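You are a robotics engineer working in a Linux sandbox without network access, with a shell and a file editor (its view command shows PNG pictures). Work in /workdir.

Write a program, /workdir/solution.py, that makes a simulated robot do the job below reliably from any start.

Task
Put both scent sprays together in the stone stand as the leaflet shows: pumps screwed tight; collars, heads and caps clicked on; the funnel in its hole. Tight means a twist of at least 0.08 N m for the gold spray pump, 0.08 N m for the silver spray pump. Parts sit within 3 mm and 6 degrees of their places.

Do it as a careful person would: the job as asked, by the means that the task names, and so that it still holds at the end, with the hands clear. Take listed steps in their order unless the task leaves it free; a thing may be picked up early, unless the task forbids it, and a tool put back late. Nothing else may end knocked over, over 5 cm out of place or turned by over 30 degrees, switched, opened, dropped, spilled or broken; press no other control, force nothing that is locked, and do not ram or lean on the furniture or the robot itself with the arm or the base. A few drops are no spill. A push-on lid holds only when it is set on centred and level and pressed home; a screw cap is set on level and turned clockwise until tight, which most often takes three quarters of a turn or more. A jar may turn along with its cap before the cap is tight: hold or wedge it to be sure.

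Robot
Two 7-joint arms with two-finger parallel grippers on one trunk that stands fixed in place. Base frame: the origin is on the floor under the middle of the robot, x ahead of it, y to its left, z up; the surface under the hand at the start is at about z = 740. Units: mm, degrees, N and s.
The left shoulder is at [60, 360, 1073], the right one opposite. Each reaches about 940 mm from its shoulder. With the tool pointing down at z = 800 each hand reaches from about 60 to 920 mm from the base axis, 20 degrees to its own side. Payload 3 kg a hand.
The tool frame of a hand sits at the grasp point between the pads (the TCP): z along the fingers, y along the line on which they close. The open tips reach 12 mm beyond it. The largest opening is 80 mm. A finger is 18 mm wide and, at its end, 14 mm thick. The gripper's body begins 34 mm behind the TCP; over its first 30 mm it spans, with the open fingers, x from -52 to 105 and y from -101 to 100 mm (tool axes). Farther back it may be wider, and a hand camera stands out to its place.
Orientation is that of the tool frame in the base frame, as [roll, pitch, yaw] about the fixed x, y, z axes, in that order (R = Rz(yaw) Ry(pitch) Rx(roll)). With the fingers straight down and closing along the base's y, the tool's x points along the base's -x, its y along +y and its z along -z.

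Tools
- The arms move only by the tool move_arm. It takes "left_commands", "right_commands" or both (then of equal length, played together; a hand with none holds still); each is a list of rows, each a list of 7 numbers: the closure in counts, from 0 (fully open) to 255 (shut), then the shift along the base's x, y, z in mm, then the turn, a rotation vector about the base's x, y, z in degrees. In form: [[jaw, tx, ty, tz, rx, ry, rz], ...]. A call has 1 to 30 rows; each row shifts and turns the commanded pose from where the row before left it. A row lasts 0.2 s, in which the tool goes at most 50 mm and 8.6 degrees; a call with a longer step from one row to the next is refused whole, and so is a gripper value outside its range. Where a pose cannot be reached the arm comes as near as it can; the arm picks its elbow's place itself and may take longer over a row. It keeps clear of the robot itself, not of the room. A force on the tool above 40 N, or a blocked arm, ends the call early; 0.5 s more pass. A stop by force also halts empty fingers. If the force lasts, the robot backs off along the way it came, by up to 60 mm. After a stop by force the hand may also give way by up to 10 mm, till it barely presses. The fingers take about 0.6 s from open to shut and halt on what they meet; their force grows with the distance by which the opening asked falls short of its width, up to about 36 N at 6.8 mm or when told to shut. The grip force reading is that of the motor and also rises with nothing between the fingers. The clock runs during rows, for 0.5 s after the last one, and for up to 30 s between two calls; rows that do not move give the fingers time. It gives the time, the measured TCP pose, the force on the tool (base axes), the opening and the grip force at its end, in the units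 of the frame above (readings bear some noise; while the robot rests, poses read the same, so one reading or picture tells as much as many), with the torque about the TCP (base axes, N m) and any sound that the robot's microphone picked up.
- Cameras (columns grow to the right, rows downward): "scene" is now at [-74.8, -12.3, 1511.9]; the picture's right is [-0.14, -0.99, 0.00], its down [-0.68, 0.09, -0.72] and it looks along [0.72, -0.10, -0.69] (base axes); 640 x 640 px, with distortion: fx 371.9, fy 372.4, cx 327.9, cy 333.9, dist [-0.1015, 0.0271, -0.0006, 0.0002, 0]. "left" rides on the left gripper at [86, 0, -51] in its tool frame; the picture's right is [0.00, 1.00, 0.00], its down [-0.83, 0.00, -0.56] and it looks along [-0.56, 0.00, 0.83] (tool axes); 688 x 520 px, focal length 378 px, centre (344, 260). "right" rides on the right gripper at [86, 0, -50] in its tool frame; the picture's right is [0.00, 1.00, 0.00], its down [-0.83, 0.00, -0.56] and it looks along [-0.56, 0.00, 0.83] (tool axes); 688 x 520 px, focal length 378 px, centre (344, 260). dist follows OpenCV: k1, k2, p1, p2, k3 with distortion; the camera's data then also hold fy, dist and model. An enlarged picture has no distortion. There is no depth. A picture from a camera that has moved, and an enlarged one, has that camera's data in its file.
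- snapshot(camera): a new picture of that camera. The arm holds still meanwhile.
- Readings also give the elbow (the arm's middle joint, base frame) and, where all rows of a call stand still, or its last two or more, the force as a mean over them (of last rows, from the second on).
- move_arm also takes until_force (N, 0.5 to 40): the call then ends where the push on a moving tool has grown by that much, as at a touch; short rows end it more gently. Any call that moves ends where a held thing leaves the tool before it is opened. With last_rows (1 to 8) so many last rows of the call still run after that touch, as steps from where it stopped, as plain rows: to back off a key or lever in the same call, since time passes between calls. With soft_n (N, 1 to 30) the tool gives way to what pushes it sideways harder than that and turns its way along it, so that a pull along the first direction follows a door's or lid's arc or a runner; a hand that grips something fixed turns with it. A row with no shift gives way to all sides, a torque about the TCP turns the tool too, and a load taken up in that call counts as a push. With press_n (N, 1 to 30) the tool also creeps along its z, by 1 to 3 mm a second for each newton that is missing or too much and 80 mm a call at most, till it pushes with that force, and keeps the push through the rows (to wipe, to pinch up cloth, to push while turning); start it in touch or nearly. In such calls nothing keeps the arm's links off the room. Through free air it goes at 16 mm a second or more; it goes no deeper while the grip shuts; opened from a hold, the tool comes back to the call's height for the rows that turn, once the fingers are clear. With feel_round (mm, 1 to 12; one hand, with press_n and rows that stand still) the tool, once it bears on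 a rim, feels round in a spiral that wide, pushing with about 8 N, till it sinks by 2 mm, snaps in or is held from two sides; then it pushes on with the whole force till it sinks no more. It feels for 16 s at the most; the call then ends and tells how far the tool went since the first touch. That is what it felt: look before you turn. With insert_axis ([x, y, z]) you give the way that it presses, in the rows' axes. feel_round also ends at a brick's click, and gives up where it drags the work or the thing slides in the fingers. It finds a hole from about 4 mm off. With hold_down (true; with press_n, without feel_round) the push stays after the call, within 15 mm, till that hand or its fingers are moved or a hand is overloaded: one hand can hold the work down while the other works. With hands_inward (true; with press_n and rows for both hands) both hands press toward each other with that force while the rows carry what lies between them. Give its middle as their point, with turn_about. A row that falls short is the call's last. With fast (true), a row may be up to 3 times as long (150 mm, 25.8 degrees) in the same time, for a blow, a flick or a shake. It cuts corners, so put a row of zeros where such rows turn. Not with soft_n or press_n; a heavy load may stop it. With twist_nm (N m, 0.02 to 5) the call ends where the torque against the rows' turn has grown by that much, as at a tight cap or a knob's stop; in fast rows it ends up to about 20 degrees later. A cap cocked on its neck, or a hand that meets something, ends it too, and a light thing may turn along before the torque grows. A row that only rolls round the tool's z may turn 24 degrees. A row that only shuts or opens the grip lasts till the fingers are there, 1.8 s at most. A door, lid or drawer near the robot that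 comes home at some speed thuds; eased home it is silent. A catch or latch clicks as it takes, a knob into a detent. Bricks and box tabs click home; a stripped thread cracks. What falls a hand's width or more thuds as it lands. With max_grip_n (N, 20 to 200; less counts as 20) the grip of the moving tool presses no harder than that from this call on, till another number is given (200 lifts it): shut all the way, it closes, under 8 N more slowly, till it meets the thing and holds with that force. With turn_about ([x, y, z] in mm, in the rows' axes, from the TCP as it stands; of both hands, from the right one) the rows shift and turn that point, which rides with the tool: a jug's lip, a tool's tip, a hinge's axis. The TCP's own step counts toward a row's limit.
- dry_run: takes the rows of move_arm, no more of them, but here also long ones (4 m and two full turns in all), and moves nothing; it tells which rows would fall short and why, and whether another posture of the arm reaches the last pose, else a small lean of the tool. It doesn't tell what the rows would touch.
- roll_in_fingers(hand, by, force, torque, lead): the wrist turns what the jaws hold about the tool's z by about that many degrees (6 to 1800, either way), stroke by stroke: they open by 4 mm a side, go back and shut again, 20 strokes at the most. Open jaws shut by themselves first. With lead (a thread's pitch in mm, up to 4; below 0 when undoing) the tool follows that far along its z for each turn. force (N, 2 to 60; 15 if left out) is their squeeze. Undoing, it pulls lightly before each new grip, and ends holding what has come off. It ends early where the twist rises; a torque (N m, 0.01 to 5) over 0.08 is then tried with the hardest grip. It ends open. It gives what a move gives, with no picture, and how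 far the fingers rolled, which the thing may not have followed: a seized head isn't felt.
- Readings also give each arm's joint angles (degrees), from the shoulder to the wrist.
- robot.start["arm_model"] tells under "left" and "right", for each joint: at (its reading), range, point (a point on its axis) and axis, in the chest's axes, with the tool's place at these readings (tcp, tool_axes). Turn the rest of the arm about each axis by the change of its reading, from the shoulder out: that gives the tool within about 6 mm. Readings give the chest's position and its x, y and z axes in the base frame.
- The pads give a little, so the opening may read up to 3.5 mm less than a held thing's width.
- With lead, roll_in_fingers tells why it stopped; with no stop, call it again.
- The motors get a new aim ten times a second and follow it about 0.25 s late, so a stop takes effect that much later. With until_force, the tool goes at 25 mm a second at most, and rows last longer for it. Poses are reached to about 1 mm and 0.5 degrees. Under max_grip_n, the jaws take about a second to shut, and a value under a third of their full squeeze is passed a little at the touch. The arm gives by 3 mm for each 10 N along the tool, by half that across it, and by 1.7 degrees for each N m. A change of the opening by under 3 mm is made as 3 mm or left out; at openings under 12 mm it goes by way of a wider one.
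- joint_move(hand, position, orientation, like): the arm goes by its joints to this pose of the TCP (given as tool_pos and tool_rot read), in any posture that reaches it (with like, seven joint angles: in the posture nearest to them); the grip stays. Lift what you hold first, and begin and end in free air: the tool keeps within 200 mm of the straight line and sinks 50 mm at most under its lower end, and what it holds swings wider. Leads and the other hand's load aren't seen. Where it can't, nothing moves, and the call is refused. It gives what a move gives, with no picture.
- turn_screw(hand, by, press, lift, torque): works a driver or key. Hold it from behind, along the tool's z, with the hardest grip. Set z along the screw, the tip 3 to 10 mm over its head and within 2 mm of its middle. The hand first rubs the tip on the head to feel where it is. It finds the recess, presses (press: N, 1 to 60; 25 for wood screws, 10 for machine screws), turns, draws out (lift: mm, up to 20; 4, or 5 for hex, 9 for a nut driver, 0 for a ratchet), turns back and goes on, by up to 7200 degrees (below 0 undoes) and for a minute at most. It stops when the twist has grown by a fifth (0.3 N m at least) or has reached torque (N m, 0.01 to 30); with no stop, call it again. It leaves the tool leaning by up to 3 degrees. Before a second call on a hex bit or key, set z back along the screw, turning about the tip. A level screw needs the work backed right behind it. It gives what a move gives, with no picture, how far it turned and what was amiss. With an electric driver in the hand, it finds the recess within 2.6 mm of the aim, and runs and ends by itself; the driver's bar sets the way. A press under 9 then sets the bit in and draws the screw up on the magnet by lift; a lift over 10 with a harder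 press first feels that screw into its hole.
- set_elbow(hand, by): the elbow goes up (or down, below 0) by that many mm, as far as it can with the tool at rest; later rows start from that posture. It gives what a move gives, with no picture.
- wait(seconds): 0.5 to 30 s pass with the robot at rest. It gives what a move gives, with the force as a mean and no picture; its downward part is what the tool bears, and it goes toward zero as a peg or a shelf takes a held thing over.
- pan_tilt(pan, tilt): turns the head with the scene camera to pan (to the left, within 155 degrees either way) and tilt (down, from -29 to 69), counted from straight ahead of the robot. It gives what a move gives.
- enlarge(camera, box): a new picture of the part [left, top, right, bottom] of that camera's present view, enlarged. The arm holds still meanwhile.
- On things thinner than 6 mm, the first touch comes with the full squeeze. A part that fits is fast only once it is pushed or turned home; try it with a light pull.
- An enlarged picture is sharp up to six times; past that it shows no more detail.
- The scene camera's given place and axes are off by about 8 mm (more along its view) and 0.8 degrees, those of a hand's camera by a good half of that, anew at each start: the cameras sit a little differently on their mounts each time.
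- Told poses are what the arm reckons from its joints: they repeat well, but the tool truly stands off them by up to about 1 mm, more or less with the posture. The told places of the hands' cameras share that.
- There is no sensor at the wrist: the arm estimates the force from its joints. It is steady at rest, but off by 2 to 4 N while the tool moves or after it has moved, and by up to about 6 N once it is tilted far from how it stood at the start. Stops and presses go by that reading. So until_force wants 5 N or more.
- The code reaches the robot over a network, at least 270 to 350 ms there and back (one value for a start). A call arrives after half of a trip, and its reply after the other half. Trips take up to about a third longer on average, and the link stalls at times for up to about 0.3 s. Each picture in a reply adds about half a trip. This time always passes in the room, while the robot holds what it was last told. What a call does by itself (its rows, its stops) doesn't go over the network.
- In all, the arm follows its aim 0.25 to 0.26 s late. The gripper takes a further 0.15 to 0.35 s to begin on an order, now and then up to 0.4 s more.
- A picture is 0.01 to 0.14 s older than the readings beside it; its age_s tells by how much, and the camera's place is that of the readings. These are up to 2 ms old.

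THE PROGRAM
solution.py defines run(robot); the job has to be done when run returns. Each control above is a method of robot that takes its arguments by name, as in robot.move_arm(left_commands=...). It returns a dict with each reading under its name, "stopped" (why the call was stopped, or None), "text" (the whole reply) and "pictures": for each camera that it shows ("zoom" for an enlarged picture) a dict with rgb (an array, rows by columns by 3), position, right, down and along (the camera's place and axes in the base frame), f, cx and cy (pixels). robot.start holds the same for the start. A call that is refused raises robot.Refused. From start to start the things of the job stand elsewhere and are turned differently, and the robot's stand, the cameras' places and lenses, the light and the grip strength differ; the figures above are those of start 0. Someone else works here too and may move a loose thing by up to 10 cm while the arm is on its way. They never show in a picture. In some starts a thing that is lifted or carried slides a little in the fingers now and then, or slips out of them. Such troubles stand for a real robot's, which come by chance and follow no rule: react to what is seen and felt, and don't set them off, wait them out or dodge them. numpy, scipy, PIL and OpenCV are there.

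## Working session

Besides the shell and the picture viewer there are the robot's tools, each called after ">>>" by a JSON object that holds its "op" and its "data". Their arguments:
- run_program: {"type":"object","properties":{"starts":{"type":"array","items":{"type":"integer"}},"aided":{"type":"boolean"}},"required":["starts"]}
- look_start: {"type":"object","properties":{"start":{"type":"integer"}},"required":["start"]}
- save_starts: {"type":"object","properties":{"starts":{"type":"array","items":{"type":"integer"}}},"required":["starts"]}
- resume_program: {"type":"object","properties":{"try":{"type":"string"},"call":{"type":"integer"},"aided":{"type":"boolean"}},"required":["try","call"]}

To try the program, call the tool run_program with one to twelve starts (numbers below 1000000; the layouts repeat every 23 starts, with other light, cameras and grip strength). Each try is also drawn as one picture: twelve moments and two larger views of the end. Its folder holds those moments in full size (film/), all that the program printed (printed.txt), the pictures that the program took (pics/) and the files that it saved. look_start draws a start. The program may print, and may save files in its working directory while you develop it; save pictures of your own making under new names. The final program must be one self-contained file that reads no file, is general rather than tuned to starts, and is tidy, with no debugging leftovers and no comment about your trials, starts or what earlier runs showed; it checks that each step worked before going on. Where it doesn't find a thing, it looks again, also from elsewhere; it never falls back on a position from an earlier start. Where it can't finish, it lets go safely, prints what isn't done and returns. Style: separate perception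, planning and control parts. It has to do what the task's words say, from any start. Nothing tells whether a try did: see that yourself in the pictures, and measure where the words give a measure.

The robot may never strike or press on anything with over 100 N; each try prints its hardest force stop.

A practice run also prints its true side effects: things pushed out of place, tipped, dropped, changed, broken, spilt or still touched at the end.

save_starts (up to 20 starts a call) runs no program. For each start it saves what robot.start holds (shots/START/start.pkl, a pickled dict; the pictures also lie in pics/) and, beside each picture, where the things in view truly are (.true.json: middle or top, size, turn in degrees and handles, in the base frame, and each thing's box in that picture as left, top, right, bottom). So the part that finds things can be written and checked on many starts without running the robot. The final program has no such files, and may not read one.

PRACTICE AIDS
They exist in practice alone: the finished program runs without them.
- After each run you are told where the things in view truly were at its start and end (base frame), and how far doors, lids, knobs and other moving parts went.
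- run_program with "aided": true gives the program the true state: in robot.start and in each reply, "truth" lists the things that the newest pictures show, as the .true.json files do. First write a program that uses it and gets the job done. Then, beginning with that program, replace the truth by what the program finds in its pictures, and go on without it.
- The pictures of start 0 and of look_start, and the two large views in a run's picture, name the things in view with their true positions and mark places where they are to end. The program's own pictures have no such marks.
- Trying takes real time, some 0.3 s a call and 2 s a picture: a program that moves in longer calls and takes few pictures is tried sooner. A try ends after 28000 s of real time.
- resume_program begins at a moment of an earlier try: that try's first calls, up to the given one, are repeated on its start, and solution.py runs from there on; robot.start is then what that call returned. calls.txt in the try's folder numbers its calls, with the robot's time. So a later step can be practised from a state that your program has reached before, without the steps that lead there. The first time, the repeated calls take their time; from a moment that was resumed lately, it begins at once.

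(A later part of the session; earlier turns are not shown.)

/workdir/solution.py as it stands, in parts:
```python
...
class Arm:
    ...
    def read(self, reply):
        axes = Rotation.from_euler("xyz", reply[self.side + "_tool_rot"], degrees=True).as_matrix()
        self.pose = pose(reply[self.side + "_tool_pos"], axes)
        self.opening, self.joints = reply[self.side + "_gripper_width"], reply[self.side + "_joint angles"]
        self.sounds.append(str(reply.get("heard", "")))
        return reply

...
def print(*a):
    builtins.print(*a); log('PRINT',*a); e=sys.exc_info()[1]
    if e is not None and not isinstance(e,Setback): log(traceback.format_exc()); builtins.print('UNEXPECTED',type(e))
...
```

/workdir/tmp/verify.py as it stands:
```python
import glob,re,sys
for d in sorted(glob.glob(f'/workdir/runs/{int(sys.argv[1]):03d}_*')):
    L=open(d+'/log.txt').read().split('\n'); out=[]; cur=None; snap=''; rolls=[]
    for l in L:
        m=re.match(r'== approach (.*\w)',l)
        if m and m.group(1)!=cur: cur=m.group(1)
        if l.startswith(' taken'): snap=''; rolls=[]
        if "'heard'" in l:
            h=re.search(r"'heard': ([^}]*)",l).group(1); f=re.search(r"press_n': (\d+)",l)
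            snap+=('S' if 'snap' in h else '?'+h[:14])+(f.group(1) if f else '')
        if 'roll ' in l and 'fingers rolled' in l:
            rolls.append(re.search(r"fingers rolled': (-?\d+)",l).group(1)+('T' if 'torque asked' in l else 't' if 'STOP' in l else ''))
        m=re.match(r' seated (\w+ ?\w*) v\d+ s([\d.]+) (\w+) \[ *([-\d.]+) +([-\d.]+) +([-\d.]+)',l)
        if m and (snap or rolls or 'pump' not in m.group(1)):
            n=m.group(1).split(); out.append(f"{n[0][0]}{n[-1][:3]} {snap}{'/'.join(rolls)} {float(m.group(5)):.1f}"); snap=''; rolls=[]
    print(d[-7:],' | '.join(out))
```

```bash
cd /workdir && python3 tmp/verify.py 39; n=$(grep -n "PRINT silver pump" runs/039_start71/log.txt | head -1 | cut -d: -f1); sed -n $((n-32)),$((n+32))p runs/039_start71/log.txt | sed -E 's/ q\[[^]]*\]//' | cut -c1-230
```

```text
start26 pfla  0.7 | bfla  1.2 | gpum 998/18T/2T/12T 0.2 | spum 893T/2T/12T 0.3 | gcol S18 0.4 | scol S18 0.4 | ghea S18 0.4 | shea S18 0.2 | rcap S18 2.6 | bcap S18 3.2 | ffun  -0.9
start40 pfla  1.0 | bfla  0.8 | gpum 918T/2T/12T 0.7 | spum 956/2T/9T/11T 0.5 | gcol S18 0.7 | scol S18 0.4 | ghea S24 1.3 | shea S24 0.4 | rcap S18 0.8 | bcap S24 0.7 | ffun  -0.8
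start51 pfla  0.4 | bfla  0.3 | gpum 917/2T/20T/2T 0.0 | spum 979/2T/20T/2T 0.3 | gcol S18 0.3 | scol S24 0.3 | ghea S18 0.2 | shea S18 0.2 | rcap S24 0.2 | bcap S24 3.3 | ffun  -0.6
start64 pfla  1.1 | bfla  0.5 | gpum 718/90/90/2T/2T 0.0 | spum 940T/2T/2T 1.1 | gcol S18 0.0 | scol S18 0.3 | ghea S24 0.2 | shea S18 0.3 | rcap S18 0.3 | bcap S18 0.5 | ffun  -0.3
start65 pfla  0.2 | bfla  0.7 | gpum 933/2T/2T/12T 0.2 | spum 922T/2T/11T 0.5 | gcol S18 0.4 | scol S18 0.4 | ghea S18 0.3 | shea S24 0.2 | rcap S18 3.4 | bcap S18 3.0 | ffun  -0.2
start66 pfla  1.1 | bfla  1.1 | gpum 848/62T/18T/2T 0.3 | spum 904T/12T/20T 0.8 | gcol S18 0.5 | scol S24 0.5 | ghea S18 0.4 | shea S18 0.3 | rcap S18 2.1 | bcap S18 3.1 | ffun  0.0
start67 pfla  0.2 | bfla  0.2 | gpum 873T/3T/12T 0.2 | spum 935T/2T/12T 0.1 | gcol S24 0.3 | scol S24 0.1 | ghea S18 0.4 | shea S18 0.2 | rcap S18 0.5 | bcap S18 0.5 | ffun  -0.8
start68 pfla  0.7 | bfla  0.8 | gpum 903T/2T/12T -0.1 | spum 915T/23T/2T -0.7 | gcol S18 0.1 | scol S18 0.4 | ghea S24 0.5 | shea S24 0.3 | rcap S18 0.3 | bcap S24 0.7 | ffun  0.0
start69 pfla  1.0 | bfla  1.0 | gpum 932T/20T/3T 0.7 | spum 894T/9T/2T -0.4 | gcol S18 0.5 | scol S18 0.4 | ghea S18 0.4 | shea S18 0.5 | rcap S18 -0.2 | bcap S18 0.5 | ffun  -0.7
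start70 pfla  0.2 | bfla  0.2 | gpum 922T/2T/12T 0.2 | spum 935T/3T/12T 0.2 | gcol S24 0.6 | scol S18 0.4 | ghea S18 0.4 | shea S24 0.5 | rcap S18 2.8 | bcap S18 0.7 | ffun  -0.7
start71 pfla  0.1 | bfla  1.2 | gpum 1074/2T/21T/2T -0.1 | spum 890/2T/23T/2T 0.5 | gcol S18 0.1 | scol S18 0.0 | ghea S24 0.3 | shea S18 1.4 | rcap S24 0.4 | bcap S18 0.2 | ffun  -1.4
start72 pfla  -0.0 | bfla  1.4 | gpum 979/18T/20T/2T 0.3 | spum 900T/19T/2T -0.4 | gcol S18 0.6 | scol S18 0.4 | ghea S24 0.6 | shea S24 0.3 | rcap S18 0.3 | bcap S18 -0.2 | ffun  0.1
  [411] move l 1x j255 [-0.6, -0.5, 0.1, -0.1, 0.1, -0.2] {'until_force': 7} -> [441.5, 23.9, 888.1] F[-3.9, 0.7, 1.4] w19.8  
 held silver pump v63 s0.59 True o[45.74 -0.05 44.6 ] slant 51.7 spin 0.0  
 seat v63 s0.69 [0.62 0.54 0.69 0.68] True goal [437.06  17.26 760.82] miss [ 1.2   1.09 63.71] lean 0.2 
  [413] move l 1x j255 [-0.5, -0.5, 0.1, -0.2, 0.1, -0.2] {'until_force': 7} -> [440.5, 22.8, 888.0] F[-3.3, 2.0, 1.1] w19.8  
 held silver pump v64 s0.56 True o[46.41 -0.25 44.15] slant 51.5 spin 0.0  
 seat v64 s0.68 [0.63 0.55 0.67 0.68] True goal [437.04  17.2  760.68] miss [ 0.46  0.29 63.56] lean 0.4 
== line_up left silver pump -120.0 23 0.5
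  [417] move l 11x j255 [-0.4, -0.8, -40.5, 0.5, 0.1, 0.3] {'until_force': 7} -> [440.1, 22.1, 847.5] F[-4.4, -2.3, 3.1] w19.8  
 held silver pump v65 s0.55 True o[45.74 -0.22 44.65] slant 51.5 spin 0.0  
 seat v65 s0.74 [0.64 0.48 0.74 0.7 ] True goal [436.91  17.22 761.34] miss [-0.74 -0.71 22.6 ] lean 0.6 
  [419] move l 1x j255 [0.1, 0.3, 0.2, 0.1, -0.5, -0.1] {'until_force': 7} -> [440.2, 22.3, 847.6] F[-3.9, -1.3, 2.7] w19.8  
 held silver pump v66 s0.54 True o[45.42 -0.18 44.89] slant 51.6 spin 0.0  
 seat v66 s0.76 [0.65 0.45 0.76 0.73] True goal [436.99  17.41 761.36] miss [-0.36 -0.97 22.75] lean 0.1 
  [421] move l 1x j255 [0.2, 0.5, 0.1, -0.1, 0.1, -0.1] {'until_force': 7} -> [440.2, 22.3, 847.6] F[-3.9, -1.4, 2.8] w19.8  
 held silver pump v67 s0.57 True o[45.43 -0.13 44.87] slant 51.7 spin 0.0  
 seat v67 s0.75 [0.66 0.47 0.75 0.74] True goal [437.01  17.45 761.4 ] miss [-0.33 -1.01 22.72] lean 0.2 
  [423] move l 1x j255 [0.2, 0.6, 0.1, -0.1, 0.1, -0.1] {'until_force': 7} -> [441.2, 23.1, 847.6] F[-3.3, -1.5, 0.8] w19.8  
 held silver pump v68 s0.55 True o[45.33 -0.01 44.94] slant 51.7 spin 0.0  
 seat v68 s0.74 [0.69 0.66 0.74 0.72] True goal [437.04  17.32 761.42] miss [ 0.63 -0.21 22.72] lean 0.2 
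  [425] move l 1x j255 [-0.3, 0.2, 0.1, -0.2, 0.1, 0.4] {'until_force': 7} -> [441.1, 23.3, 847.6] F[-3.0, -0.7, 0.3] w19.8  
 held silver pump v69 s0.57 True o[45.15 -0.06 45.08] slant 51.7 spin 0.0  
 seat v69 s0.75 [0.65 0.45 0.75 0.73] True goal [436.99  17.33 761.42] miss [ 0.49 -0.21 22.78] lean 0.2 
  [429] move l 18x j255 [0.0, 0.0, -24.3, 0.0, 0.0, 0.0] {'until_force': 7} -> [440.7, 23.3, 835.3] F[-2.4, 1.0, 3.5] w19.8 STOP  UF 
  [431] move l 5x j255 [0, 0, 0, 0, 0, 0] {'press_n': 8} -> [440.8, 23.2, 835.2] F[-2.9, 1.2, 6.9] w19.8  
  [434] move l 8x j255 [0, 0, 0, 0, 0, 0] {'press_n': 10, 'feel_round': 2.5} -> [441.9, 24.5, 829.8] F[-2.5, 1.4, 1.4] w19.8 STOP  it sank and bears again, or is held from two sides {'the left tool went since the first touch': [1.
  [436] move l 1x j160 [0, 0, 0, 0, 0, 0]  -> [441.8, 24.5, 829.7] F[-2.4, 1.7, 1.0] w29.8  
  [438] move l 4x j160 [0.0, 0.0, 29.7, 0.0, 0.0, 0.0]  -> [441.9, 25.0, 859.6] F[-1.7, -1.3, 2.0] w29.8  
  [439] move l 1x j255 [0, 0, 0, 0, 0, 0]  -> [441.8, 24.9, 859.4] F[-1.7, -1.4, 2.1] w0.0  
  [440] move l 1x j160 [0, 0, 0, 0, 0, 0]  -> [441.8, 24.9, 859.4] F[-1.7, -1.4, 2.1] w30.0  
== inspect left silver pump
 seat v70 s0.44 [0.58 0.39 0.41 0.44] True goal [434.75  17.77 760.3 ] miss [1.17 0.41 5.05] lean 0.4 
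 seated silver pump v70 s0.63 True [3.2  6.04 0.18]  
PRINT silver pump: it isn't on its seat
  [444] move l 4x j160 [0.0, 0.0, 49.7, 0.0, 0.0, 0.0]  -> [442.1, 24.9, 908.6] F[-2.0, -0.3, -0.7] w30.0  
  [448] move l 21x j0 [-62.1, 495.1, 141.4, 34.1, 23.9, 130.0]  -> [378.8, 520.1, 1050.1] F[-0.2, -2.6, 1.9] w80.0  
  [451] join l  {'position': [380.0, 520.0, 1050.0], 'orientation': [180, 0, np.float64(-170.0)], 'like': [-27, -33, 0, 154, 0, 59, -17]} -> [380.1, 520.5, 1050.3] F[-2.2, -1.7, 2.4] w80.0  
  [455] move l 12x j0 [19.9, -460.5, -50.3, 5.0, 13.3, -60.0]  -> [400.3, 59.0, 999.1] F[-0.7, -2.0, 1.2] w80.0  
 recog v72 ['stone stand'] a10436 -> 0.64 stone stand [419.8, 17.0, 739.9] lean 0.0 hd 5.1  (2.0s)
  [462] move l 12x j0 [-20.3, 461.0, 50.9, -5.1, -13.2, 60.2]  -> [379.9, 519.9, 1049.9] F[-2.1, -0.3, 1.9] w80.0  
  [467] move r 12x j0 [19.9, 459.9, -49.5, -4.7, 13.4, 59.8]  -> [400.3, -61.5, 1000.6] F[0.6, -0.4, 0.9] w80.0  
  [471] move r 12x j0 [-20.3, -458.5, 49.4, 4.9, -13.1, -59.9]  -> [379.8, -520.2, 1049.6] F[-0.4, 0.3, -0.1] w80.0  
  [474] move l 10x j0 [50.1, -369.9, -9.9, -0.7, 8.1, -9.9]  -> [430.4, 149.6, 1039.8] F[-3.1, -1.9, 3.2] w80.0  
  [478] move l 10x j0 [-50.4, 370.4, 10.2, 0.9, -7.9, 9.6]  -> [379.7, 520.5, 1050.4] F[-2.8, -1.5, 1.1] w80.0  
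  [482] move r 10x j0 [50.2, 370.2, -9.6, 0.3, 7.5, 9.9]  -> [430.1, -148.5, 1039.6] F[-1.1, -0.8, -0.2] w80.0  
  [486] move r 10x j0 [-50.1, -371.5, 10.4, -0.5, -7.9, -9.9]  -> [380.1, -519.5, 1049.6] F[0.0, 0.7, 0.5] w80.0  
  [490] move l 10x j0 [160.3, -330.5, -10.4, 0.7, -8.2, -9.7]  -> [540.1, 189.5, 1040.0] F[-1.2, -1.0, 0.8] w80.0  
  [493] move l 6x j0 [79.9, -149.5, 0.0, 2.5, 7.8, -40.3]  -> [619.3, 39.9, 1039.9] F[-1.7, -2.1, -0.1] w80.0  
  [499] move l 14x j0 [-239.3, 480.1, 10.1, -0.1, -0.3, 50.4]  -> [381.2, 519.8, 1050.1] F[-1.6, 0.4, 3.2] w80.0  
  [504] move r 14x j0 [239.9, 479.5, -9.6, -0.1, 0.2, 49.9]  -> [619.2, -41.8, 1041.1] F[0.6, 1.7, -0.5] w80.0  
  [508] move r 6x j0 [-79.2, -148.2, -1.1, 2.7, -7.5, -40.0]  -> [540.3, -189.1, 1038.4] F[1.7, 1.5, -0.3] w80.0  
  [512] move r 10x j0 [-160.3, -330.9, 11.6, 0.8, 8.0, -9.9]  -> [380.2, -520.1, 1050.9] F[1.2, 2.3, -0.9] w80.0  
  [515] move l 6x j0 [138.8, -139.8, -50.1, -1.2, 4.8, 9.7]  -> [518.4, 380.7, 999.4] F[-1.8, -1.0, 2.2] w80.0  
  [518] move l 6x j0 [-138.4, 139.3, 50.6, 1.3, -4.5, -9.8]  -> [380.8, 519.2, 1050.1] F[-0.8, -0.5, 2.7] w80.0  
  [522] move r 6x j0 [139.8, 140.1, -50.9, 0.8, 4.9, -10.0]  -> [519.2, -382.1, 999.6] F[0.3, 0.0, 0.2] w80.0  
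  [526] move r 6x j0 [-139.2, -137.9, 50.4, -1.0, -5.0, 10.2]  -> [381.9, -518.6, 1050.4] F[0.7, 0.5, 0.1] w80.0  
  [529] move l 9x j0 [279.2, -189.2, -10.1, 0.1, -0.4, -20.3]  -> [659.9, 330.1, 1040.7] F[-2.2, 0.1, 2.3] w80.0  
  [533] move l 9x j0 [-279.9, 189.9, 9.3, -0.1, 0.0, 20.2]  -> [380.1, 520.0, 1048.9] F[-0.9, -0.3, 0.9] w80.0  
  [536] move r 9x j0 [278.1, 188.6, -10.4, 0.0, -0.0, 20.0]  -> [660.1, -328.5, 1039.4] F[0.9, -0.1, 0.0] w80.0  
  [540] move r 9x j0 [-280.1, -191.5, 10.6, 0.3, 0.2, -19.8]  -> [379.3, -520.7, 1049.6] F[0.9, 0.8, 0.7] w80.0  
  [544] move l 12x j0 [259.9, -100.0, -88.9, -4.5, -7.7, -79.8]  -> [639.8, 421.2, 960.6] F[-4.8, -1.9, 1.9] w80.0  
 recog v85 ['silver pump'] a449 -> 0.57 silver pump [438.8, 15.1, 766.4] lean 0.2 hd 6.3  (1.0s)
== approach silver pump 
plan silver pump: left seat slant 0.0 o[ 0.    0.   60.12] c0.1 start [438.8  15.2 826.5 -90.    0.1] end [437.8  18.6 825.6 -90.   -0. ] 
  [551] move l 12x j0 [-201.0, -406.0, -76.2, 9.8, 1.6, -20.4]  -> [439.1, 15.5, 884.7] F[-3.1, -1.2, 2.5] w80.0  
 recog v87 ['silver pump'] a196 -> 0.64 silver pump [438.1, 18.7, 766.4] lean 0.2 hd 6.0  
```

```bash
cd /workdir && n=$(grep -n "PRINT gold pump" runs/039_start66/log.txt | head -1 | cut -d: -f1); sed -n $((n-12)),$((n+36))p runs/039_start66/log.txt | sed -E 's/ q\[[^]]*\]//' | cut -c1-200
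```

```text
 seated blue flacon v34 s0.65 True [0.55 1.07 0.48]  
== approach gold pump 
plan gold pump: right seat slant -60.0 o[-49.38   0.    34.97] c0.9 start [768.   46.3 755.7  61.2  30.8] end [ 608.1 -181.   826.7  -45.   -60. ] 
  [134] move l 1x j115 [0.0, 0.0, 10.3, 0.0, 0.0, 0.0]  -> [614.0, -107.8, 852.2] F[-1.4, -0.4, 0.7] w43.7  
  [139] move l 18x j0 [-234.0, 627.8, 197.8, 9.4, 9.6, 108.4]  -> [379.8, 520.7, 1050.4] F[-0.3, -1.4, 0.3] w79.6  
  [143] move r 18x j0 [388.2, 567.0, -196.5, 12.2, -25.8, 71.1]  -> [768.4, 46.9, 854.1] F[-1.2, 0.2, -0.1] w80.0  
 recog v36 ['gold pump'] a439 -> 0.70 gold pump [799.1, 99.0, 750.2] lean 89.9 hd -117.7  
 track gold pump v37 s0.71 moved 0.84 [799.4, 99.6, 749.6] lean 89.8 hd -117.7  
  [148] move r 1x j140 [0, 0, 0, 0, 0, 0]  -> [768.8, 46.3, 853.8] F[-0.3, -0.1, -2.2] w36.1  
  [149] move r 4x j140 [2.6, -0.1, -71.5, -0.6, 0.6, 1.5]  -> [771.8, 46.3, 781.4] F[0.0, -0.4, -1.6] w36.1  
  [152] move r 7x j140 [-0.4, -0.1, -26.0, -0.4, -0.1, -0.3] {'until_force': 7} -> [771.5, 46.3, 756.4] F[-0.5, -0.1, -1.6] w36.1  
 track gold pump v38 s0.09 moved None [799.4, 99.6, 749.6] lean 89.8 hd -117.7  
PRINT gold pump: it isn't between the fingers
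  [155] move r 9x j140 [0.0, 0.0, 125.0, 0.0, 0.0, 0.0]  -> [771.0, 46.4, 881.1] F[-0.3, 0.8, -0.9] w36.1  
  [160] move r 18x j0 [-391.0, -566.4, 168.9, -12.2, 24.9, -72.1]  -> [380.0, -520.2, 1050.3] F[0.6, 1.1, -1.3] w80.0  
  [164] move l 14x j0 [240.2, -480.7, -10.4, 0.3, 0.0, -49.9]  -> [621.1, 40.5, 1040.5] F[0.4, 0.7, 1.0] w79.6  
 recog v40 ['gold pump'] a349 -> 0.54 gold pump [747.4, 1.5, 750.2] lean 89.7 hd -6.9  
== approach gold pump 
plan gold pump: left stopover slant 105.0 o[52.82  0.   -8.05] c0.8 start [800.1  -4.9 756.4  -6.9  15.3] end [ 462.8   42.8  756.4 -135.    15. ] (3.4s)
  [173] move l 8x j0 [179.0, -45.4, -234.5, -6.4, -13.6, 32.9]  -> [800.1, -5.0, 806.5] F[1.1, -0.4, -0.3] w79.6  
 recog v42 ['gold pump'] a335 -> 0.61 gold pump [748.6, 3.1, 750.0] lean 89.7 hd -7.1  
 track gold pump v43 s0.62 moved 0.02 [748.6, 3.0, 750.4] lean 90.1 hd -7.0  
  [177] move l 1x j140 [0, 0, 0, 0, 0, 0]  -> [800.2, -5.1, 806.8] F[0.9, -0.5, -0.3] w35.9  
  [179] move l 2x j140 [1.1, 1.7, -24.0, 0.1, 0.4, 0.1]  -> [800.6, -3.1, 783.1] F[-0.3, 0.5, 0.5] w35.9  
  [181] move l 7x j140 [0.7, -0.3, -26.9, 0.1, 0.4, 0.1] {'until_force': 7} -> [802.0, -4.0, 755.4] F[-0.7, 0.6, 1.0] w35.9  
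 track gold pump v44 s0.65 moved 1.19 [747.8, 3.0, 751.8] lean 90.6 hd -7.0  
  [182] move l 1x j140 [-1.4, 0.6, 1.8, -0.1, 0.4, -0.3] {'until_force': 7} -> [800.3, -2.9, 757.5] F[-0.9, 0.1, 0.4] w35.9  
 track gold pump v45 s0.63 moved 0.17 [747.8, 3.2, 752.0] lean 90.6 hd -7.1  
  [184] move l 1x j255 [0, 0, 0, 0, 0, 0]  -> [800.3, -2.9, 757.5] F[-0.7, 0.0, 0.6] w20.0  
 taken o[52.62 -0.15 -7.72] 
== set_down left gold pump 
  [186] move l 4x j255 [0.0, 0.0, 52.2, 0.0, 0.0, 0.0]  -> [800.5, -2.6, 809.4] F[1.3, -1.0, -1.3] w20.0  
  [191] move l 19x j255 [-337.7, 45.4, 0.3, -0.5, -0.2, -127.8]  -> [461.6, 43.1, 809.4] F[-0.8, -0.3, 1.0] w19.8  
  [197] move l 23x j255 [0.0, 0.0, -54.3, 0.0, 0.0, 0.0] {'until_force': 7} -> [462.4, 42.5, 759.9] F[0.0, 0.5, -0.5] w19.8 STOP  UF 
  [198] move l 1x j160 [0, 0, 0, 0, 0, 0]  -> [462.3, 42.5, 759.9] F[-0.1, 0.4, -0.7] w29.9  
  [200] move l 4x j160 [0.0, 0.0, 24.5, 0.0, 0.0, 0.0]  -> [462.6, 42.5, 784.0] F[0.4, 0.5, 1.4] w29.9  
  [201] move l 1x j255 [0, 0, 0, 0, 0, 0]  -> [462.1, 42.2, 784.1] F[0.5, 0.2, 1.5] w0.0  
  [203] move l 1x j160 [0, 0, 0, 0, 0, 0]  -> [462.1, 42.2, 784.1] F[0.3, 0.2, 1.6] w29.9  
  [204] move l 1x j160 [0.0, 0.0, 10.2, 0.0, 0.0, 0.0]  -> [462.2, 42.8, 794.7] F[0.6, 0.3, 0.3] w29.9  
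  [209] move l 21x j0 [-82.2, 477.2, 255.3, 10.2, 5.3, 144.9]  -> [380.4, 519.2, 1050.4] F[-1.5, 1.1, 0.3] w80.0  
  [215] join l  {'position': [380.0, 520.0, 1050.0], 'orientation': [180, 0, np.float64(-170.0)], 'like': [-27, -33, 0, 154, 0, 59, -17]} -> [380.0, 519.6, 1050.6] F[-0.6, -1.0, 0.8] w80.0  
== approach gold pump 
plan gold pump: left seat slant 52.5 o[46.61  0.   38.76] c0.1 start [ 456.9   37.   756.3 -134.7  -37.2] end [ 601.8 -177.6  827.1   15.    52.5] 
  [222] move l 22x j0 [76.9, -482.6, -241.2, 25.1, 13.1, -144.5]  -> [456.5, 37.7, 808.4] F[0.1, -0.7, -0.7] w80.0  
 recog v47 ['gold pump'] a340 -> 0.62 gold pump [497.6, 79.0, 750.0] lean 89.3 hd -134.7  
 track gold pump v48 s0.65 moved 0.12 [497.6, 79.1, 750.1] lean 89.5 hd -134.6  
  [226] move l 1x j140 [0, 0, 0, 0, 0, 0]  -> [456.6, 37.8, 808.4] F[0.1, -0.9, -0.3] w36.6  
  [227] move l 2x j140 [-1.5, -1.8, -25.2, -0.2, 0.6, -0.1]  -> [455.2, 35.4, 782.8] F[0.9, -0.9, -0.5] w36.6  
  [230] move l 8x j140 [-0.1, 0.6, -29.8, -0.0, -0.3, -0.0] {'until_force': 7} -> [455.2, 36.1, 756.7] F[0.1, 0.1, -0.1] w36.6 STOP  UF 
```

```bash
cd /workdir && cp -r src tmp/src_039 && python3 build.py && cp solution.py tmp/final_candidate_2.py && cat src/10_shapes.py src/20_fit.py
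```

```text
# =============================================================================
# 1. Shapes
# =============================================================================

UP = np.array([0.0, 0.0, 1.0])


def pose(position=(0, 0, 0), rotation=None):
    matrix = np.eye(4)
    matrix[:3, 3] = position
    if rotation is not None:
        matrix[:3, :3] = rotation
    return matrix


def turn(vector):
    """The rotation matrix of a rotation vector."""
    return cv2.Rodrigues(np.radians(np.asarray(vector, float)))[0]


def turn_between(start, end):
    """The rotation vector that takes one orientation to another."""
    return Rotation.from_matrix(end[:3, :3] @ start[:3, :3].T).as_rotvec(degrees=True)


def spun(angle):
    return pose(rotation=turn([0, 0, angle]))


def nudged(matrix, change):
    """A pose shifted by change[:3] and turned about its origin by change[3:]."""
    return pose(matrix[:3, 3] + change[:3], turn(change[3:]) @ matrix[:3, :3])


def apply(matrix, points):
    return np.asarray(points, float) @ matrix[:3, :3].T + matrix[:3, 3]


def heading(vector):
    return math.degrees(math.atan2(vector[1], vector[0]))


def lean_of(matrix):
    """How far a thing's axis is from upright."""
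    return math.degrees(math.acos(np.clip(matrix[2, 2], -1, 1)))


def wrapped(angle, period=360):
    return (angle + period / 2) % period - period / 2


def ring(radius, z, count=48, x=0.0):
    angles = np.linspace(0, 2 * np.pi, count, endpoint=False)
    return np.column_stack([x + radius * np.cos(angles), radius * np.sin(angles), np.full(count, z)])


def along_line(start, end, spacing):
    """Evenly spaced points of a line, and its direction at each of them."""
    start, end = np.asarray(start, float), np.asarray(end, float)
    length = np.linalg.norm(end - start)
    count = max(1, round(length / spacing))
    shares = (np.arange(count) + 0.5) / count
    return start + shares[:, None] * (end - start), np.tile((end - start) / length, (count, 1))


class Piece:
    """A convex solid, given by its corners."""

    def __init__(self, corners):
        self.hull = ConvexHull(corners)
        self.corners = self.hull.points[self.hull.vertices]
        self.planes = np.unique(self.hull.equations.round(5), axis=0)

    def edges(self):
        """Each edge: its two ends and the normals of the faces that meet there."""
        normals = self.hull.equations[:, :3]
        for face, (corners, others) in enumerate(zip(self.hull.simplices, self.hull.neighbors)):
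            for k, other in enumerate(others):
                if face < other and normals[face] @ normals[other] < 0.99999:
                    yield *self.hull.points[np.delete(corners, k)], normals[face], normals[other]

    def distance(self, points):
        """About how far outside the piece the points lie; below zero inside."""
        return (points @ self.planes[:, :3].T + self.planes[:, 3]).max(axis=-1)

    def hides(self, points, eye, margin):
        """Whether the piece, grown by a margin, lies between the points and the eye."""
        at_point = points @ self.planes[:, :3].T + self.planes[:, 3] - margin
        rate = self.planes[:, :3] @ eye + self.planes[:, 3] - margin - at_point
        crossing = -at_point / np.where(np.abs(rate) < 1e-9, 1e-9, rate)
        enter = np.where(rate <= -1e-9, crossing, 0).max(axis=1)
        leave = np.where(rate > -1e-9, crossing, 1).min(axis=1)
        return np.maximum(enter, 0) < np.minimum(leave, 1)


def lathe(*profile):
    """A round piece from its (radius, height) pairs."""
    return Piece(np.vstack([ring(radius, z) for radius, z in profile]))


def spaced(reach, step):
    """Values a step apart, as far as 'reach' to either side of zero."""
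    return step * np.arange(-round(reach / step), round(reach / step) + 1)


def grid(*values):
    """All combinations of the values, one in each row."""
    return np.stack(np.meshgrid(*values, indexing="ij"), axis=-1).reshape(-1, len(values)).astype(float)


def block(xs, ys, zs, rounding=0.0):
    corners = grid(*[(low + rounding, high - rounding) for low, high in (xs, ys, zs)])
    ways = grid(*[(-1, -0.4, 0, 0.4, 1)] * 3)
    ways = ways[np.abs(ways).max(axis=1) == 1]
    ways /= np.linalg.norm(ways, axis=1, keepdims=True)
    return Piece((corners[:, None] + rounding * ways).reshape(-1, 3) if rounding else corners)


def loft(*sections):
    """A piece from its level sections, each given as (xs, ys, z)."""
    return Piece(np.vstack([rectangle(*section) for section in sections]))


def prism(outline, ys):
    """A piece from its (x, z) outline."""
    return Piece([(x, y, z) for x, z in outline for y in ys])


def rectangle(xs, ys, z):
    return np.array([[xs[0], ys[0], z], [xs[1], ys[0], z], [xs[1], ys[1], z], [xs[0], ys[1], z]], float)


def loop(points, normal=None):
    """A closed line drawn on a flat face or, with no normal given, round a cylinder."""
    return [(a, b, a * (1, 1, 0) / np.linalg.norm(a[:2]) if normal is None else normal)
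            for a, b in zip(points, np.roll(points, -1, axis=0))]


class Shape:
    """Convex pieces and the lines on their faces, as points that may show as edges."""

    def __init__(self, pieces, lines=(), spacing=1.5):
        self.pieces, self.lines = pieces, lines
        edges = [(*edge, edge[2] @ edge[3] < 0.75) for piece in pieces for edge in piece.edges()]
        edges += [(a, b, normal, normal, True) for a, b, normal in lines]
        samples = [(point, tangent, *faces) for a, b, *faces in edges if math.dist(a, b) > 0.07 * spacing
                   for point, tangent in zip(*along_line(a, b, spacing))]
        self.points, self.tangents, self.normals, self.other_normals, self.sharp = map(np.array, zip(*samples))
        self.corners = np.vstack([piece.corners for piece in pieces] or [self.points])
        self.middle = (self.corners.min(axis=0) + self.corners.max(axis=0)) / 2
        self.radius = np.linalg.norm(self.corners - self.middle, axis=1).max()

    def visible(self, eye):
        """The indices of the edge points that show from an eye (in the shape's frame)."""
        rays = eye - self.points
        rays /= np.linalg.norm(rays, axis=1, keepdims=True)
        one, other = (rays * self.normals).sum(axis=1), (rays * self.other_normals).sum(axis=1)
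        index = np.flatnonzero((one * other < 0) | ((np.minimum(one, other) > 0.12) & self.sharp))
        return index[~self.hides(self.points[index], eye, -0.15)]

    def hides(self, points, eye, margin):
        """Whether the shape, grown by a margin, lies between the points and the eye."""
        rays, to_middle = points - eye, self.middle - eye
        shares = np.clip(rays @ to_middle / (rays * rays).sum(axis=1), 0, 1)
        near = np.linalg.norm(shares[:, None] * rays - to_middle, axis=1) < self.radius + 2 * max(margin, 0)
        hidden = np.zeros(len(points), bool)
        if near.any():
            for piece in self.pieces:
                hidden[near] |= piece.hides(points[near], eye, margin)
        return hidden


def skin(pieces, spacing):
    """Points about a spacing apart all over the surface of some pieces."""
    points = []
    for piece in pieces:
        for corners in piece.hull.points[piece.hull.simplices]:
            shares = grid(*[np.linspace(0, 1, 2 + int(np.ptp(corners, axis=0).max() / spacing * 2))] * 2)
            points.append(corners[0] + shares[shares.sum(axis=1) < 1.001] @ (corners[1:] - corners[0]))
    points = np.vstack(points)
    _, first = np.unique((points / spacing).round(), axis=0, return_index=True)
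    return np.vstack([points[first]] + [piece.corners for piece in pieces if len(piece.corners) < 20])


def joined(members, spacing=1.5):
    """One shape made of several (shape, pose) pairs."""
    return Shape([Piece(apply(place, piece.corners)) for shape, place in members for piece in shape.pieces],
                 [(*apply(place, [a, b]), place[:3, :3] @ normal)
                  for shape, place in members for a, b, normal in shape.lines], spacing)


# Each thing's frame has its origin in the middle of its foot, with z up its axis.
POCKET_PLACES, POCKET_SIDES, POCKET_FLOOR = (-52.0, 18.0), np.array([-17.8, 17.8]), 8.0
HOLE_PLACE, STAND_HEIGHT, RACK_HEIGHT, SPOUT = 70.0, 26.0, 57.5, 15.0

STAND = Shape([block((-95, 95), (-36, 36), (0, STAND_HEIGHT))],
              [line for x in POCKET_PLACES
               for line in loop(rectangle(x + POCKET_SIDES, POCKET_SIDES, STAND_HEIGHT), UP)]
              + loop(ring(3.6, STAND_HEIGHT, 16, HOLE_PLACE), UP), spacing=3)
RACK = Shape([block((-80, 80), (-20, 20), (0, RACK_HEIGHT))], spacing=3)
LEAFLET = Shape([prism([(-96, 5), (53, 265), (96, 0), (-92, 0)], (-210, 210))],
                loop(apply(pose((-96, 0, 5), turn([0, -60.2, 0])), rectangle((22, 68), (-196, -74), 0.2)),
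                     turn([0, -60.2, 0]) @ UP), spacing=6)
FLACON = Shape([block((-16.9, 16.9), (-16.9, 16.9), (0, 62), rounding=2.2), lathe((7, 62), (7, 74))], spacing=2)
PUMP = Shape([lathe((0.9, -0.7), (1.35, 0.3), (1.35, 40)), lathe((1.35, 40), (3.25, 43), (3.25, 56)),
              lathe((10.5, 50), (10.5, 63.1), (9, 64.1)), lathe((2, 64.1), (2, 72.3), (1.4, 73))],
             loop(ring(7.1, 50), -UP))
COLLAR = Shape([lathe((17.13, 0), (17.13, 4)), lathe((13.76, 4), (13.76, 15))],
               loop(ring(11, 15), UP) + loop(ring(11, 0), -UP))
HEAD = Shape([lathe((7.05, 0), (7.05, 15.1), (6.05, 16.13))], loop(ring(2.3, 0, 16), -UP), spacing=1)
CAP = Shape([lathe((17.08, 0), (17.08, 35.15), (15.07, 37.17))], loop(ring(17.08, 5)) + loop(ring(14, 0), -UP))
FUNNEL = Shape([lathe((2.55, 0), (2.55, 15)), lathe((2.55, 15), (15, 28), (15, 36))], loop(ring(14.45, 36), UP))

# The hand in the tool frame. A finger is given with its pad's face at y = 0.
PAD_MIDDLE, PAD_HALF, FINGER_END = 3.0, 8.75, 12.4
FINGER = Shape([prism([(-9.3, -6.5), (9.3, -6.5), (9.3, 10), (7.3, FINGER_END), (-7.3, FINGER_END), (-9.3, 10)],
                      (0, 14.3)),
                loft(((-9.8, 9.8), (8, 15.5), -6.5), ((-12.3, 12.3), (21, 31), -34))], spacing=4)
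PALM = Shape([loft(((-18, 18), (-101, 101), -34), ((-27, 27), (-103, 103), -60), ((-32, 32), (-103, 103), -112)),
              block((-53, -25), (-17, 17), (-84, -44))], spacing=20)
HAND_BODY = PALM.pieces + [prism([(90, -50), (112, -75), (92, -92), (70, -66)], (-17, 17)),    # the camera
                           prism([(25, -90), (25, -106), (85, -84), (78, -70)], (-12, 12))]    # its bracket
FINGER_LINES = np.array([
    [(-7.69, 0.49, -5.96), (-7.98, 7.47, -6)], [(-6.22, 7.96, -6.39), (9.78, 7.97, -6.38)],
    [(9.51, 9.42, -5.13), (9.54, 9.42, 7.37)], [(8.05, 1.03, 10.29), (8.38, 9.02, 10.22)],
    [(-7.99, 0.09, -5.49), (-7.93, 0, -0.09)], [(9.99, 8.44, -7.42), (11.66, 21.22, -29.38)],
    [(-7.99, 8.33, -7.27), (-10.72, 21.52, -29.17)], [(9.78, 16.15, -7.29), (12.29, 28.37, -29.24)]])


def finger_poses(opening):
    """Where the two fingers are in the tool frame."""
    return [spun(angle) @ pose((0, opening / 2, 0)) for angle in (0, 180)]


def finger_marks(opening):
    """The fingers' lines that a hand's camera sees, in the tool frame."""
    return Shape([], [(*((line + (0, opening / 2, 0)) * (1, side, 1)), np.array([1.0, 0, 0]))
                      for line in FINGER_LINES for side in (1, -1)], spacing=0.8)


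# =============================================================================
# 2. Perception
# =============================================================================

# Brightness and two colour differences; colour tells an outline from a shadow.
CHANNELS = np.array([[0.25, 0.35, 0.25], [1.2, -1.2, 0.0], [0.8, 0.8, -1.6]], np.float32)


class View:
    """A pinhole picture. 'covers' maps things that hide what is behind them to their poses."""

    def __init__(self, picture, camera, covers=(), table_tint=(0, 0)):
        self.rgb = picture["rgb"]
        self.table_tint = table_tint
        self.focal = picture["f"]
        self.centre = np.array([picture["cx"], picture["cy"]]) - 0.5
        self.size = np.array(self.rgb.shape[1::-1])
        self.camera = camera
        self.eye = camera[:3, 3]
        self.covers = {thing: thing.pose for thing in covers}
        self._slopes = {}

    def without(self, *things):
        """The same picture, for a look at these things."""
        other = copy.copy(self)
        other.covers = {thing: place for thing, place in self.covers.items() if thing not in things}
        return other

    def with_moved(self, *things):
        """The same picture, now that more is known of where these things are."""
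        other = copy.copy(self)
        other.covers = {**self.covers, **{thing: thing.pose for thing in things}}
        return other

    def project(self, points):
        seen = apply(inverse(self.camera), points)
        return self.centre + self.focal * seen[..., :2] / np.maximum(seen[..., 2:], 1)

    def on_level(self, pixels, z):
        """The points at height z that show at these pixels."""
        flat = (np.asarray(pixels, float) - self.centre) / self.focal
        rays = np.concatenate([flat, np.ones_like(flat[..., :1])], axis=-1) @ self.camera[:3, :3].T
        return self.eye + rays * (z - self.eye[2]) / np.minimum(rays[..., 2:], -1e-3)

    def scale_at(self, point):
        """Pixels to the mm at a point."""
        return self.focal / max((point - self.eye) @ self.camera[:3, 2], 1)

    def contains(self, pixels, border=3):
        return ((pixels > border) & (pixels < self.size - 1 - border)).all(axis=-1)

    def slopes(self, blur):
        """The picture's contrast across x and across y, channel by channel."""
        blur = 2 ** (round(2 * math.log2(max(blur, 1.0))) / 2)
        if blur not in self._slopes:
            level = np.log(cv2.GaussianBlur(self.rgb.astype(np.float32), (0, 0), blur) + 25) @ CHANNELS.T
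            self._slopes[blur] = [cv2.Sobel(level, cv2.CV_32F, dx, 1 - dx) * (blur * 0.31) for dx in (1, 0)]
        return self._slopes[blur]

    def contrast(self, pixels, normals, blur):
        """The contrast across and along lines that pass these pixels (rows by columns by 2)."""
        maps = pixels.astype(np.float32)
        gx, gy = (cv2.remap(slope, maps, None, cv2.INTER_LINEAR) for slope in self.slopes(blur))
        nx, ny = normals[..., :1].astype(np.float32), normals[..., 1:].astype(np.float32)
        return np.linalg.norm(gx * nx + gy * ny, axis=-1), np.linalg.norm(gy * nx - gx * ny, axis=-1)

    def covered(self, points, margin=0.0):
        hidden = np.zeros(len(points), bool)
        for thing, place in self.covers.items():
            back = inverse(place)
            hidden |= thing.shape.hides(apply(back, points), apply(back, self.eye), margin)
        return hidden

    def edges(self, shape, place, margin=0.5):
        """A shape's visible edge points (own frame), their pixels and their normals in the picture."""
        index = shape.visible(apply(inverse(place), self.eye))
        points = apply(place, shape.points[index])
        pixels = self.project(points)
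        ways = self.project(points + shape.tangents[index] @ place[:3, :3].T) - pixels
        lengths = np.linalg.norm(ways, axis=1)
        keep = self.contains(pixels) & (lengths > 0.25 * self.scale_at(apply(place, shape.middle)))
        keep[keep] = ~self.covered(points[keep], margin)
        normals = ways[keep, ::-1] * [1, -1] / lengths[keep, None]
        return shape.points[index[keep]], pixels[keep], normals

    def share_shown(self, shape, place, margin=0.5):
        """How much of what faces the camera lies in the picture and isn't hidden."""
        return len(self.edges(shape, place, margin)[0]) / len(shape.visible(apply(inverse(place), self.eye)))

    def tint(self):
        """Each pixel's redness and yellowness beyond the table's. Shadows don't show in it."""
        level = np.log(cv2.GaussianBlur(self.rgb.astype(np.float32), (0, 0), 0.8 + self.focal / 1200) + 5)
        return level[..., :2] - level[..., 1:] - np.float32(self.table_tint)

    def in_work_area(self):
        """The mask of the pixels that show the table's work area, or things on it."""
        pixels = grid(*map(np.arange, self.size)).reshape(*self.size, 2).swapaxes(0, 1)
        points = self.on_level(pixels, TABLE)[..., :2]
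        return ((points > WORK_AREA[0]) & (points < WORK_AREA[1])).all(axis=-1)

    def uncovered(self, grow=0.0):
        """The mask of the pixels that show none of the covers, each grown by some mm."""
        mask = np.ones(self.rgb.shape[:2], bool)
        for thing, place in self.covers.items():
            scale = self.scale_at(apply(place, thing.shape.middle))
            mask &= ~self.silhouette(thing.shape, place, min(grow * scale + 2, 20))
        return mask

    def silhouette(self, shape, place, grow=0):
        """The mask of the pixels that a shape covers, grown by some pixels."""
        mask = np.zeros(self.rgb.shape[:2], np.uint8)
        for piece in shape.pieces:
            corners = apply(place, piece.corners)
            if ((corners - self.eye) @ self.camera[:3, 2]).min() > 1:
                outline = cv2.convexHull(np.clip(self.project(corners), -9000, 9000).round().astype(np.int32))
                cv2.fillConvexPoly(mask, outline, 1)
                cv2.polylines(mask, [outline], True, 1, 1 + 2 * round(grow))
        return mask > 0


def edge_quality(across, along):
    """Near 1 for a clear edge that runs the expected way, near 0 for none."""
    return np.maximum(across - along, 0) / (across + 0.05)


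def edge_score(view, shape, place, tolerance=0.3):
    """The share of a shape's edges that the picture shows, from 0 to 1."""
    _, pixels, normals = view.edges(shape, place)
    if len(pixels) < 10:
        return 0.0
    span = max(tolerance * view.scale_at(apply(place, shape.middle)), 0.8)
    probes = pixels[:, None] + np.linspace(-span, span, 5)[:, None] * normals[:, None]
    quality = edge_quality(*view.contrast(probes, normals[:, None], span / 1.5)).max(axis=1)
    return float(quality.sum() / (len(quality) + 4))


def best_shift(view, shape, place, shifts, step):
    """Tries shifts of a pose that lie about a step apart. Gives the best score and its pose."""
    points, _, normals = view.edges(shape, place)
    if len(points) < 10:
        return 0.0, place
    some = np.linspace(0, len(points) - 1, min(len(points), 70)).astype(int)
    pixels = view.project(apply(place, points[some]) + shifts[:, None])
    blur = 0.5 * step * view.scale_at(apply(place, shape.middle))
    scores = edge_quality(*view.contrast(pixels, normals[some], blur)).sum(axis=1) / (len(some) + 4)
    return float(scores.max()), pose(shifts[scores.argmax()]) @ place


def match_edges(view, shape, place, reach):
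    """Looks across each edge of a shape for the picture's edge, up to 'reach' mm away."""
    points, pixels, normals = view.edges(shape, place, margin=min(reach, 1.5) + 0.2)
    if not len(points):
        return points, pixels, normals, np.zeros(0)
    span = max(reach * view.scale_at(apply(place, shape.middle)), 2.0)
    steps = np.linspace(-span, span, 25)
    across, along = view.contrast(pixels[:, None] + steps[:, None] * normals[:, None], normals[:, None], span / 6)
    peaks = (across[:, 1:-1] >= across[:, :-2]) & (across[:, 1:-1] > across[:, 2:])
    quality = edge_quality(across, along)[:, 1:-1] * peaks
    best = (quality * across[:, 1:-1] ** 0.3 * np.exp(-0.8 * (steps[1:-1] / span) ** 2)).argmax(axis=1)
    rows = np.arange(len(points))
    before, at, after = (across[rows, best + k] for k in range(3))
    shift = np.clip(0.5 * (before - after) / np.minimum(before - 2 * at + after, -1e-9), -0.5, 0.5)
    offsets = steps[best + 1] + shift * (steps[1] - steps[0])
    return points, pixels + offsets[:, None] * normals, normals, quality[rows, best]


def fit(sightings, spread, reaches, start=None):
    """Finds the unknowns with which shapes fall on the pictures' edges.

    A sighting is (view, shape, place), where place(unknowns) is the shape's pose.
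    'spread' tells how far from zero each unknown is expected.
    """
    spread = np.asarray(spread, float)
    unknowns = np.zeros(len(spread)) if start is None else np.array(start, float)
    for reach in reaches:
        matches = [match_edges(view, shape, place(unknowns), reach) for view, shape, place in sightings]
        weights = np.concatenate([match[3] for match in matches])
        slacks = [max(reach * view.scale_at(apply(place(unknowns), shape.middle)) / 4, 0.5)
                  for view, shape, place in sightings]

        def misses(values):
            return np.concatenate([
                ((view.project(apply(place(values), points)) - found) * normals).sum(axis=1) / slack
                for (view, _, place), (points, found, normals, _), slack in zip(sightings, matches, slacks)])

        slopes = np.column_stack([misses(unknowns + step) for step in 0.01 * np.eye(len(spread))])
        miss = misses(unknowns)
        slopes = (slopes - miss[:, None]) / 0.01
        change = np.zeros(len(spread))
        for softness in (4, 2, 1, 1, 1):
            trust = 0.3 * weights / (1 + ((miss + slopes @ change) / softness) ** 2)
            normal = slopes.T @ (trust[:, None] * slopes) + np.diag(spread ** -2)
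            change = -np.linalg.solve(normal, slopes.T @ (trust * miss) + unknowns / spread ** 2)
        unknowns = unknowns + change
    return unknowns


def refined(view, shape, place, spread, reaches, axes=np.eye(3), shift=np.zeros(3)):
    """Fits one pose, shifted along and turned about these axes through the shape's middle.

    It is expected at 'place', and the fit begins a 'shift' from there.
    Blur makes a thing look a little larger or smaller, so its size is an unknown, too.
    """
    middle = pose(apply(place, shape.middle), axes)
    rest = inverse(middle) @ place

    def moved(change):
        return middle @ pose(change[:3], turn(change[3:6]) * (1 + change[6] / 100)) @ rest

    change = fit([(view, shape, moved)], (*spread, 0.5 if shape.radius < 60 else 0.1), reaches,
                 start=[*shift @ axes, 0, 0, 0, 0])
    return moved([*change[:6], 0])


def best_of(view, shape, places):
    """The score and the pose that fit best. The first one, which is what was expected, wins a near tie."""
    scores = [edge_score(view, shape, place) for place in places]
    best = int(np.argmax(scores)) if max(scores) > scores[0] + 0.025 else 0
    return scores[best], places[best]


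def camera_mount(wide, close_ups, opening):
    """Where a camera truly sits in the tool frame, from pictures of the fingers taken in that frame."""
    marks = finger_marks(opening)
    shifts = grid(spaced(12, 1.2), spaced(12, 1.2), spaced(24, 2)) @ wide.camera[:3, :3].T
    _, start = best_shift(wide, marks, pose(), shifts, 1.2)

    def moved(change):
        return nudged(start, change)

    change = fit([(view, marks, moved) for view in close_ups], [4, 4, 4, 0.6, 0.6, 0.6], [1.2, 1, 0.6, 0.4, 0.25, 0.25])
    score = min(edge_score(view, marks, moved(change), 0.15) for view in close_ups)
    return inverse(moved(change)) @ wide.camera, score
```

```bash
cd /workdir && python3 - <<'E'
import ast,re,collections
s=open('solution.py').read(); t=ast.parse(s)
words=collections.Counter(re.findall(r'[A-Za-z_]\w*',s))
names=set()
for n in ast.walk(t):
    if isinstance(n,(ast.FunctionDef,ast.ClassDef)): names.add(n.name)
    elif isinstance(n,ast.Name) and isinstance(n.ctx,ast.Store): names.add(n.id)
    elif isinstance(n,ast.Attribute) and isinstance(n.ctx,ast.Store): names.add(n.attr)
    elif isinstance(n,ast.arg): names.add(n.arg)
    elif isinstance(n,ast.alias): names.add(n.asname or n.name)
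print('used once:',[n for n in names if words[n]<2])
for f in ast.walk(t):
    if isinstance(f,ast.FunctionDef):
        loads={n.id for n in ast.walk(f) if isinstance(n,ast.Name) and isinstance(n.ctx,ast.Load)}
        st={n.id for n in ast.walk(f) if isinstance(n,ast.Name) and isinstance(n.ctx,ast.Store)}|{a.arg for a in f.args.args}
        u=st-loads-{'_','self','cls'}
        if u: print(f.name,u)
print(len(s.splitlines()), max(map(len,s.splitlines())))
print([l for l in s.splitlines() if re.search(r'\b(open\(|pickle|truth|trial|debug|start \d|run \d|sleep)',l)])
E
```

```text
used once: []
1983 120
[]
```

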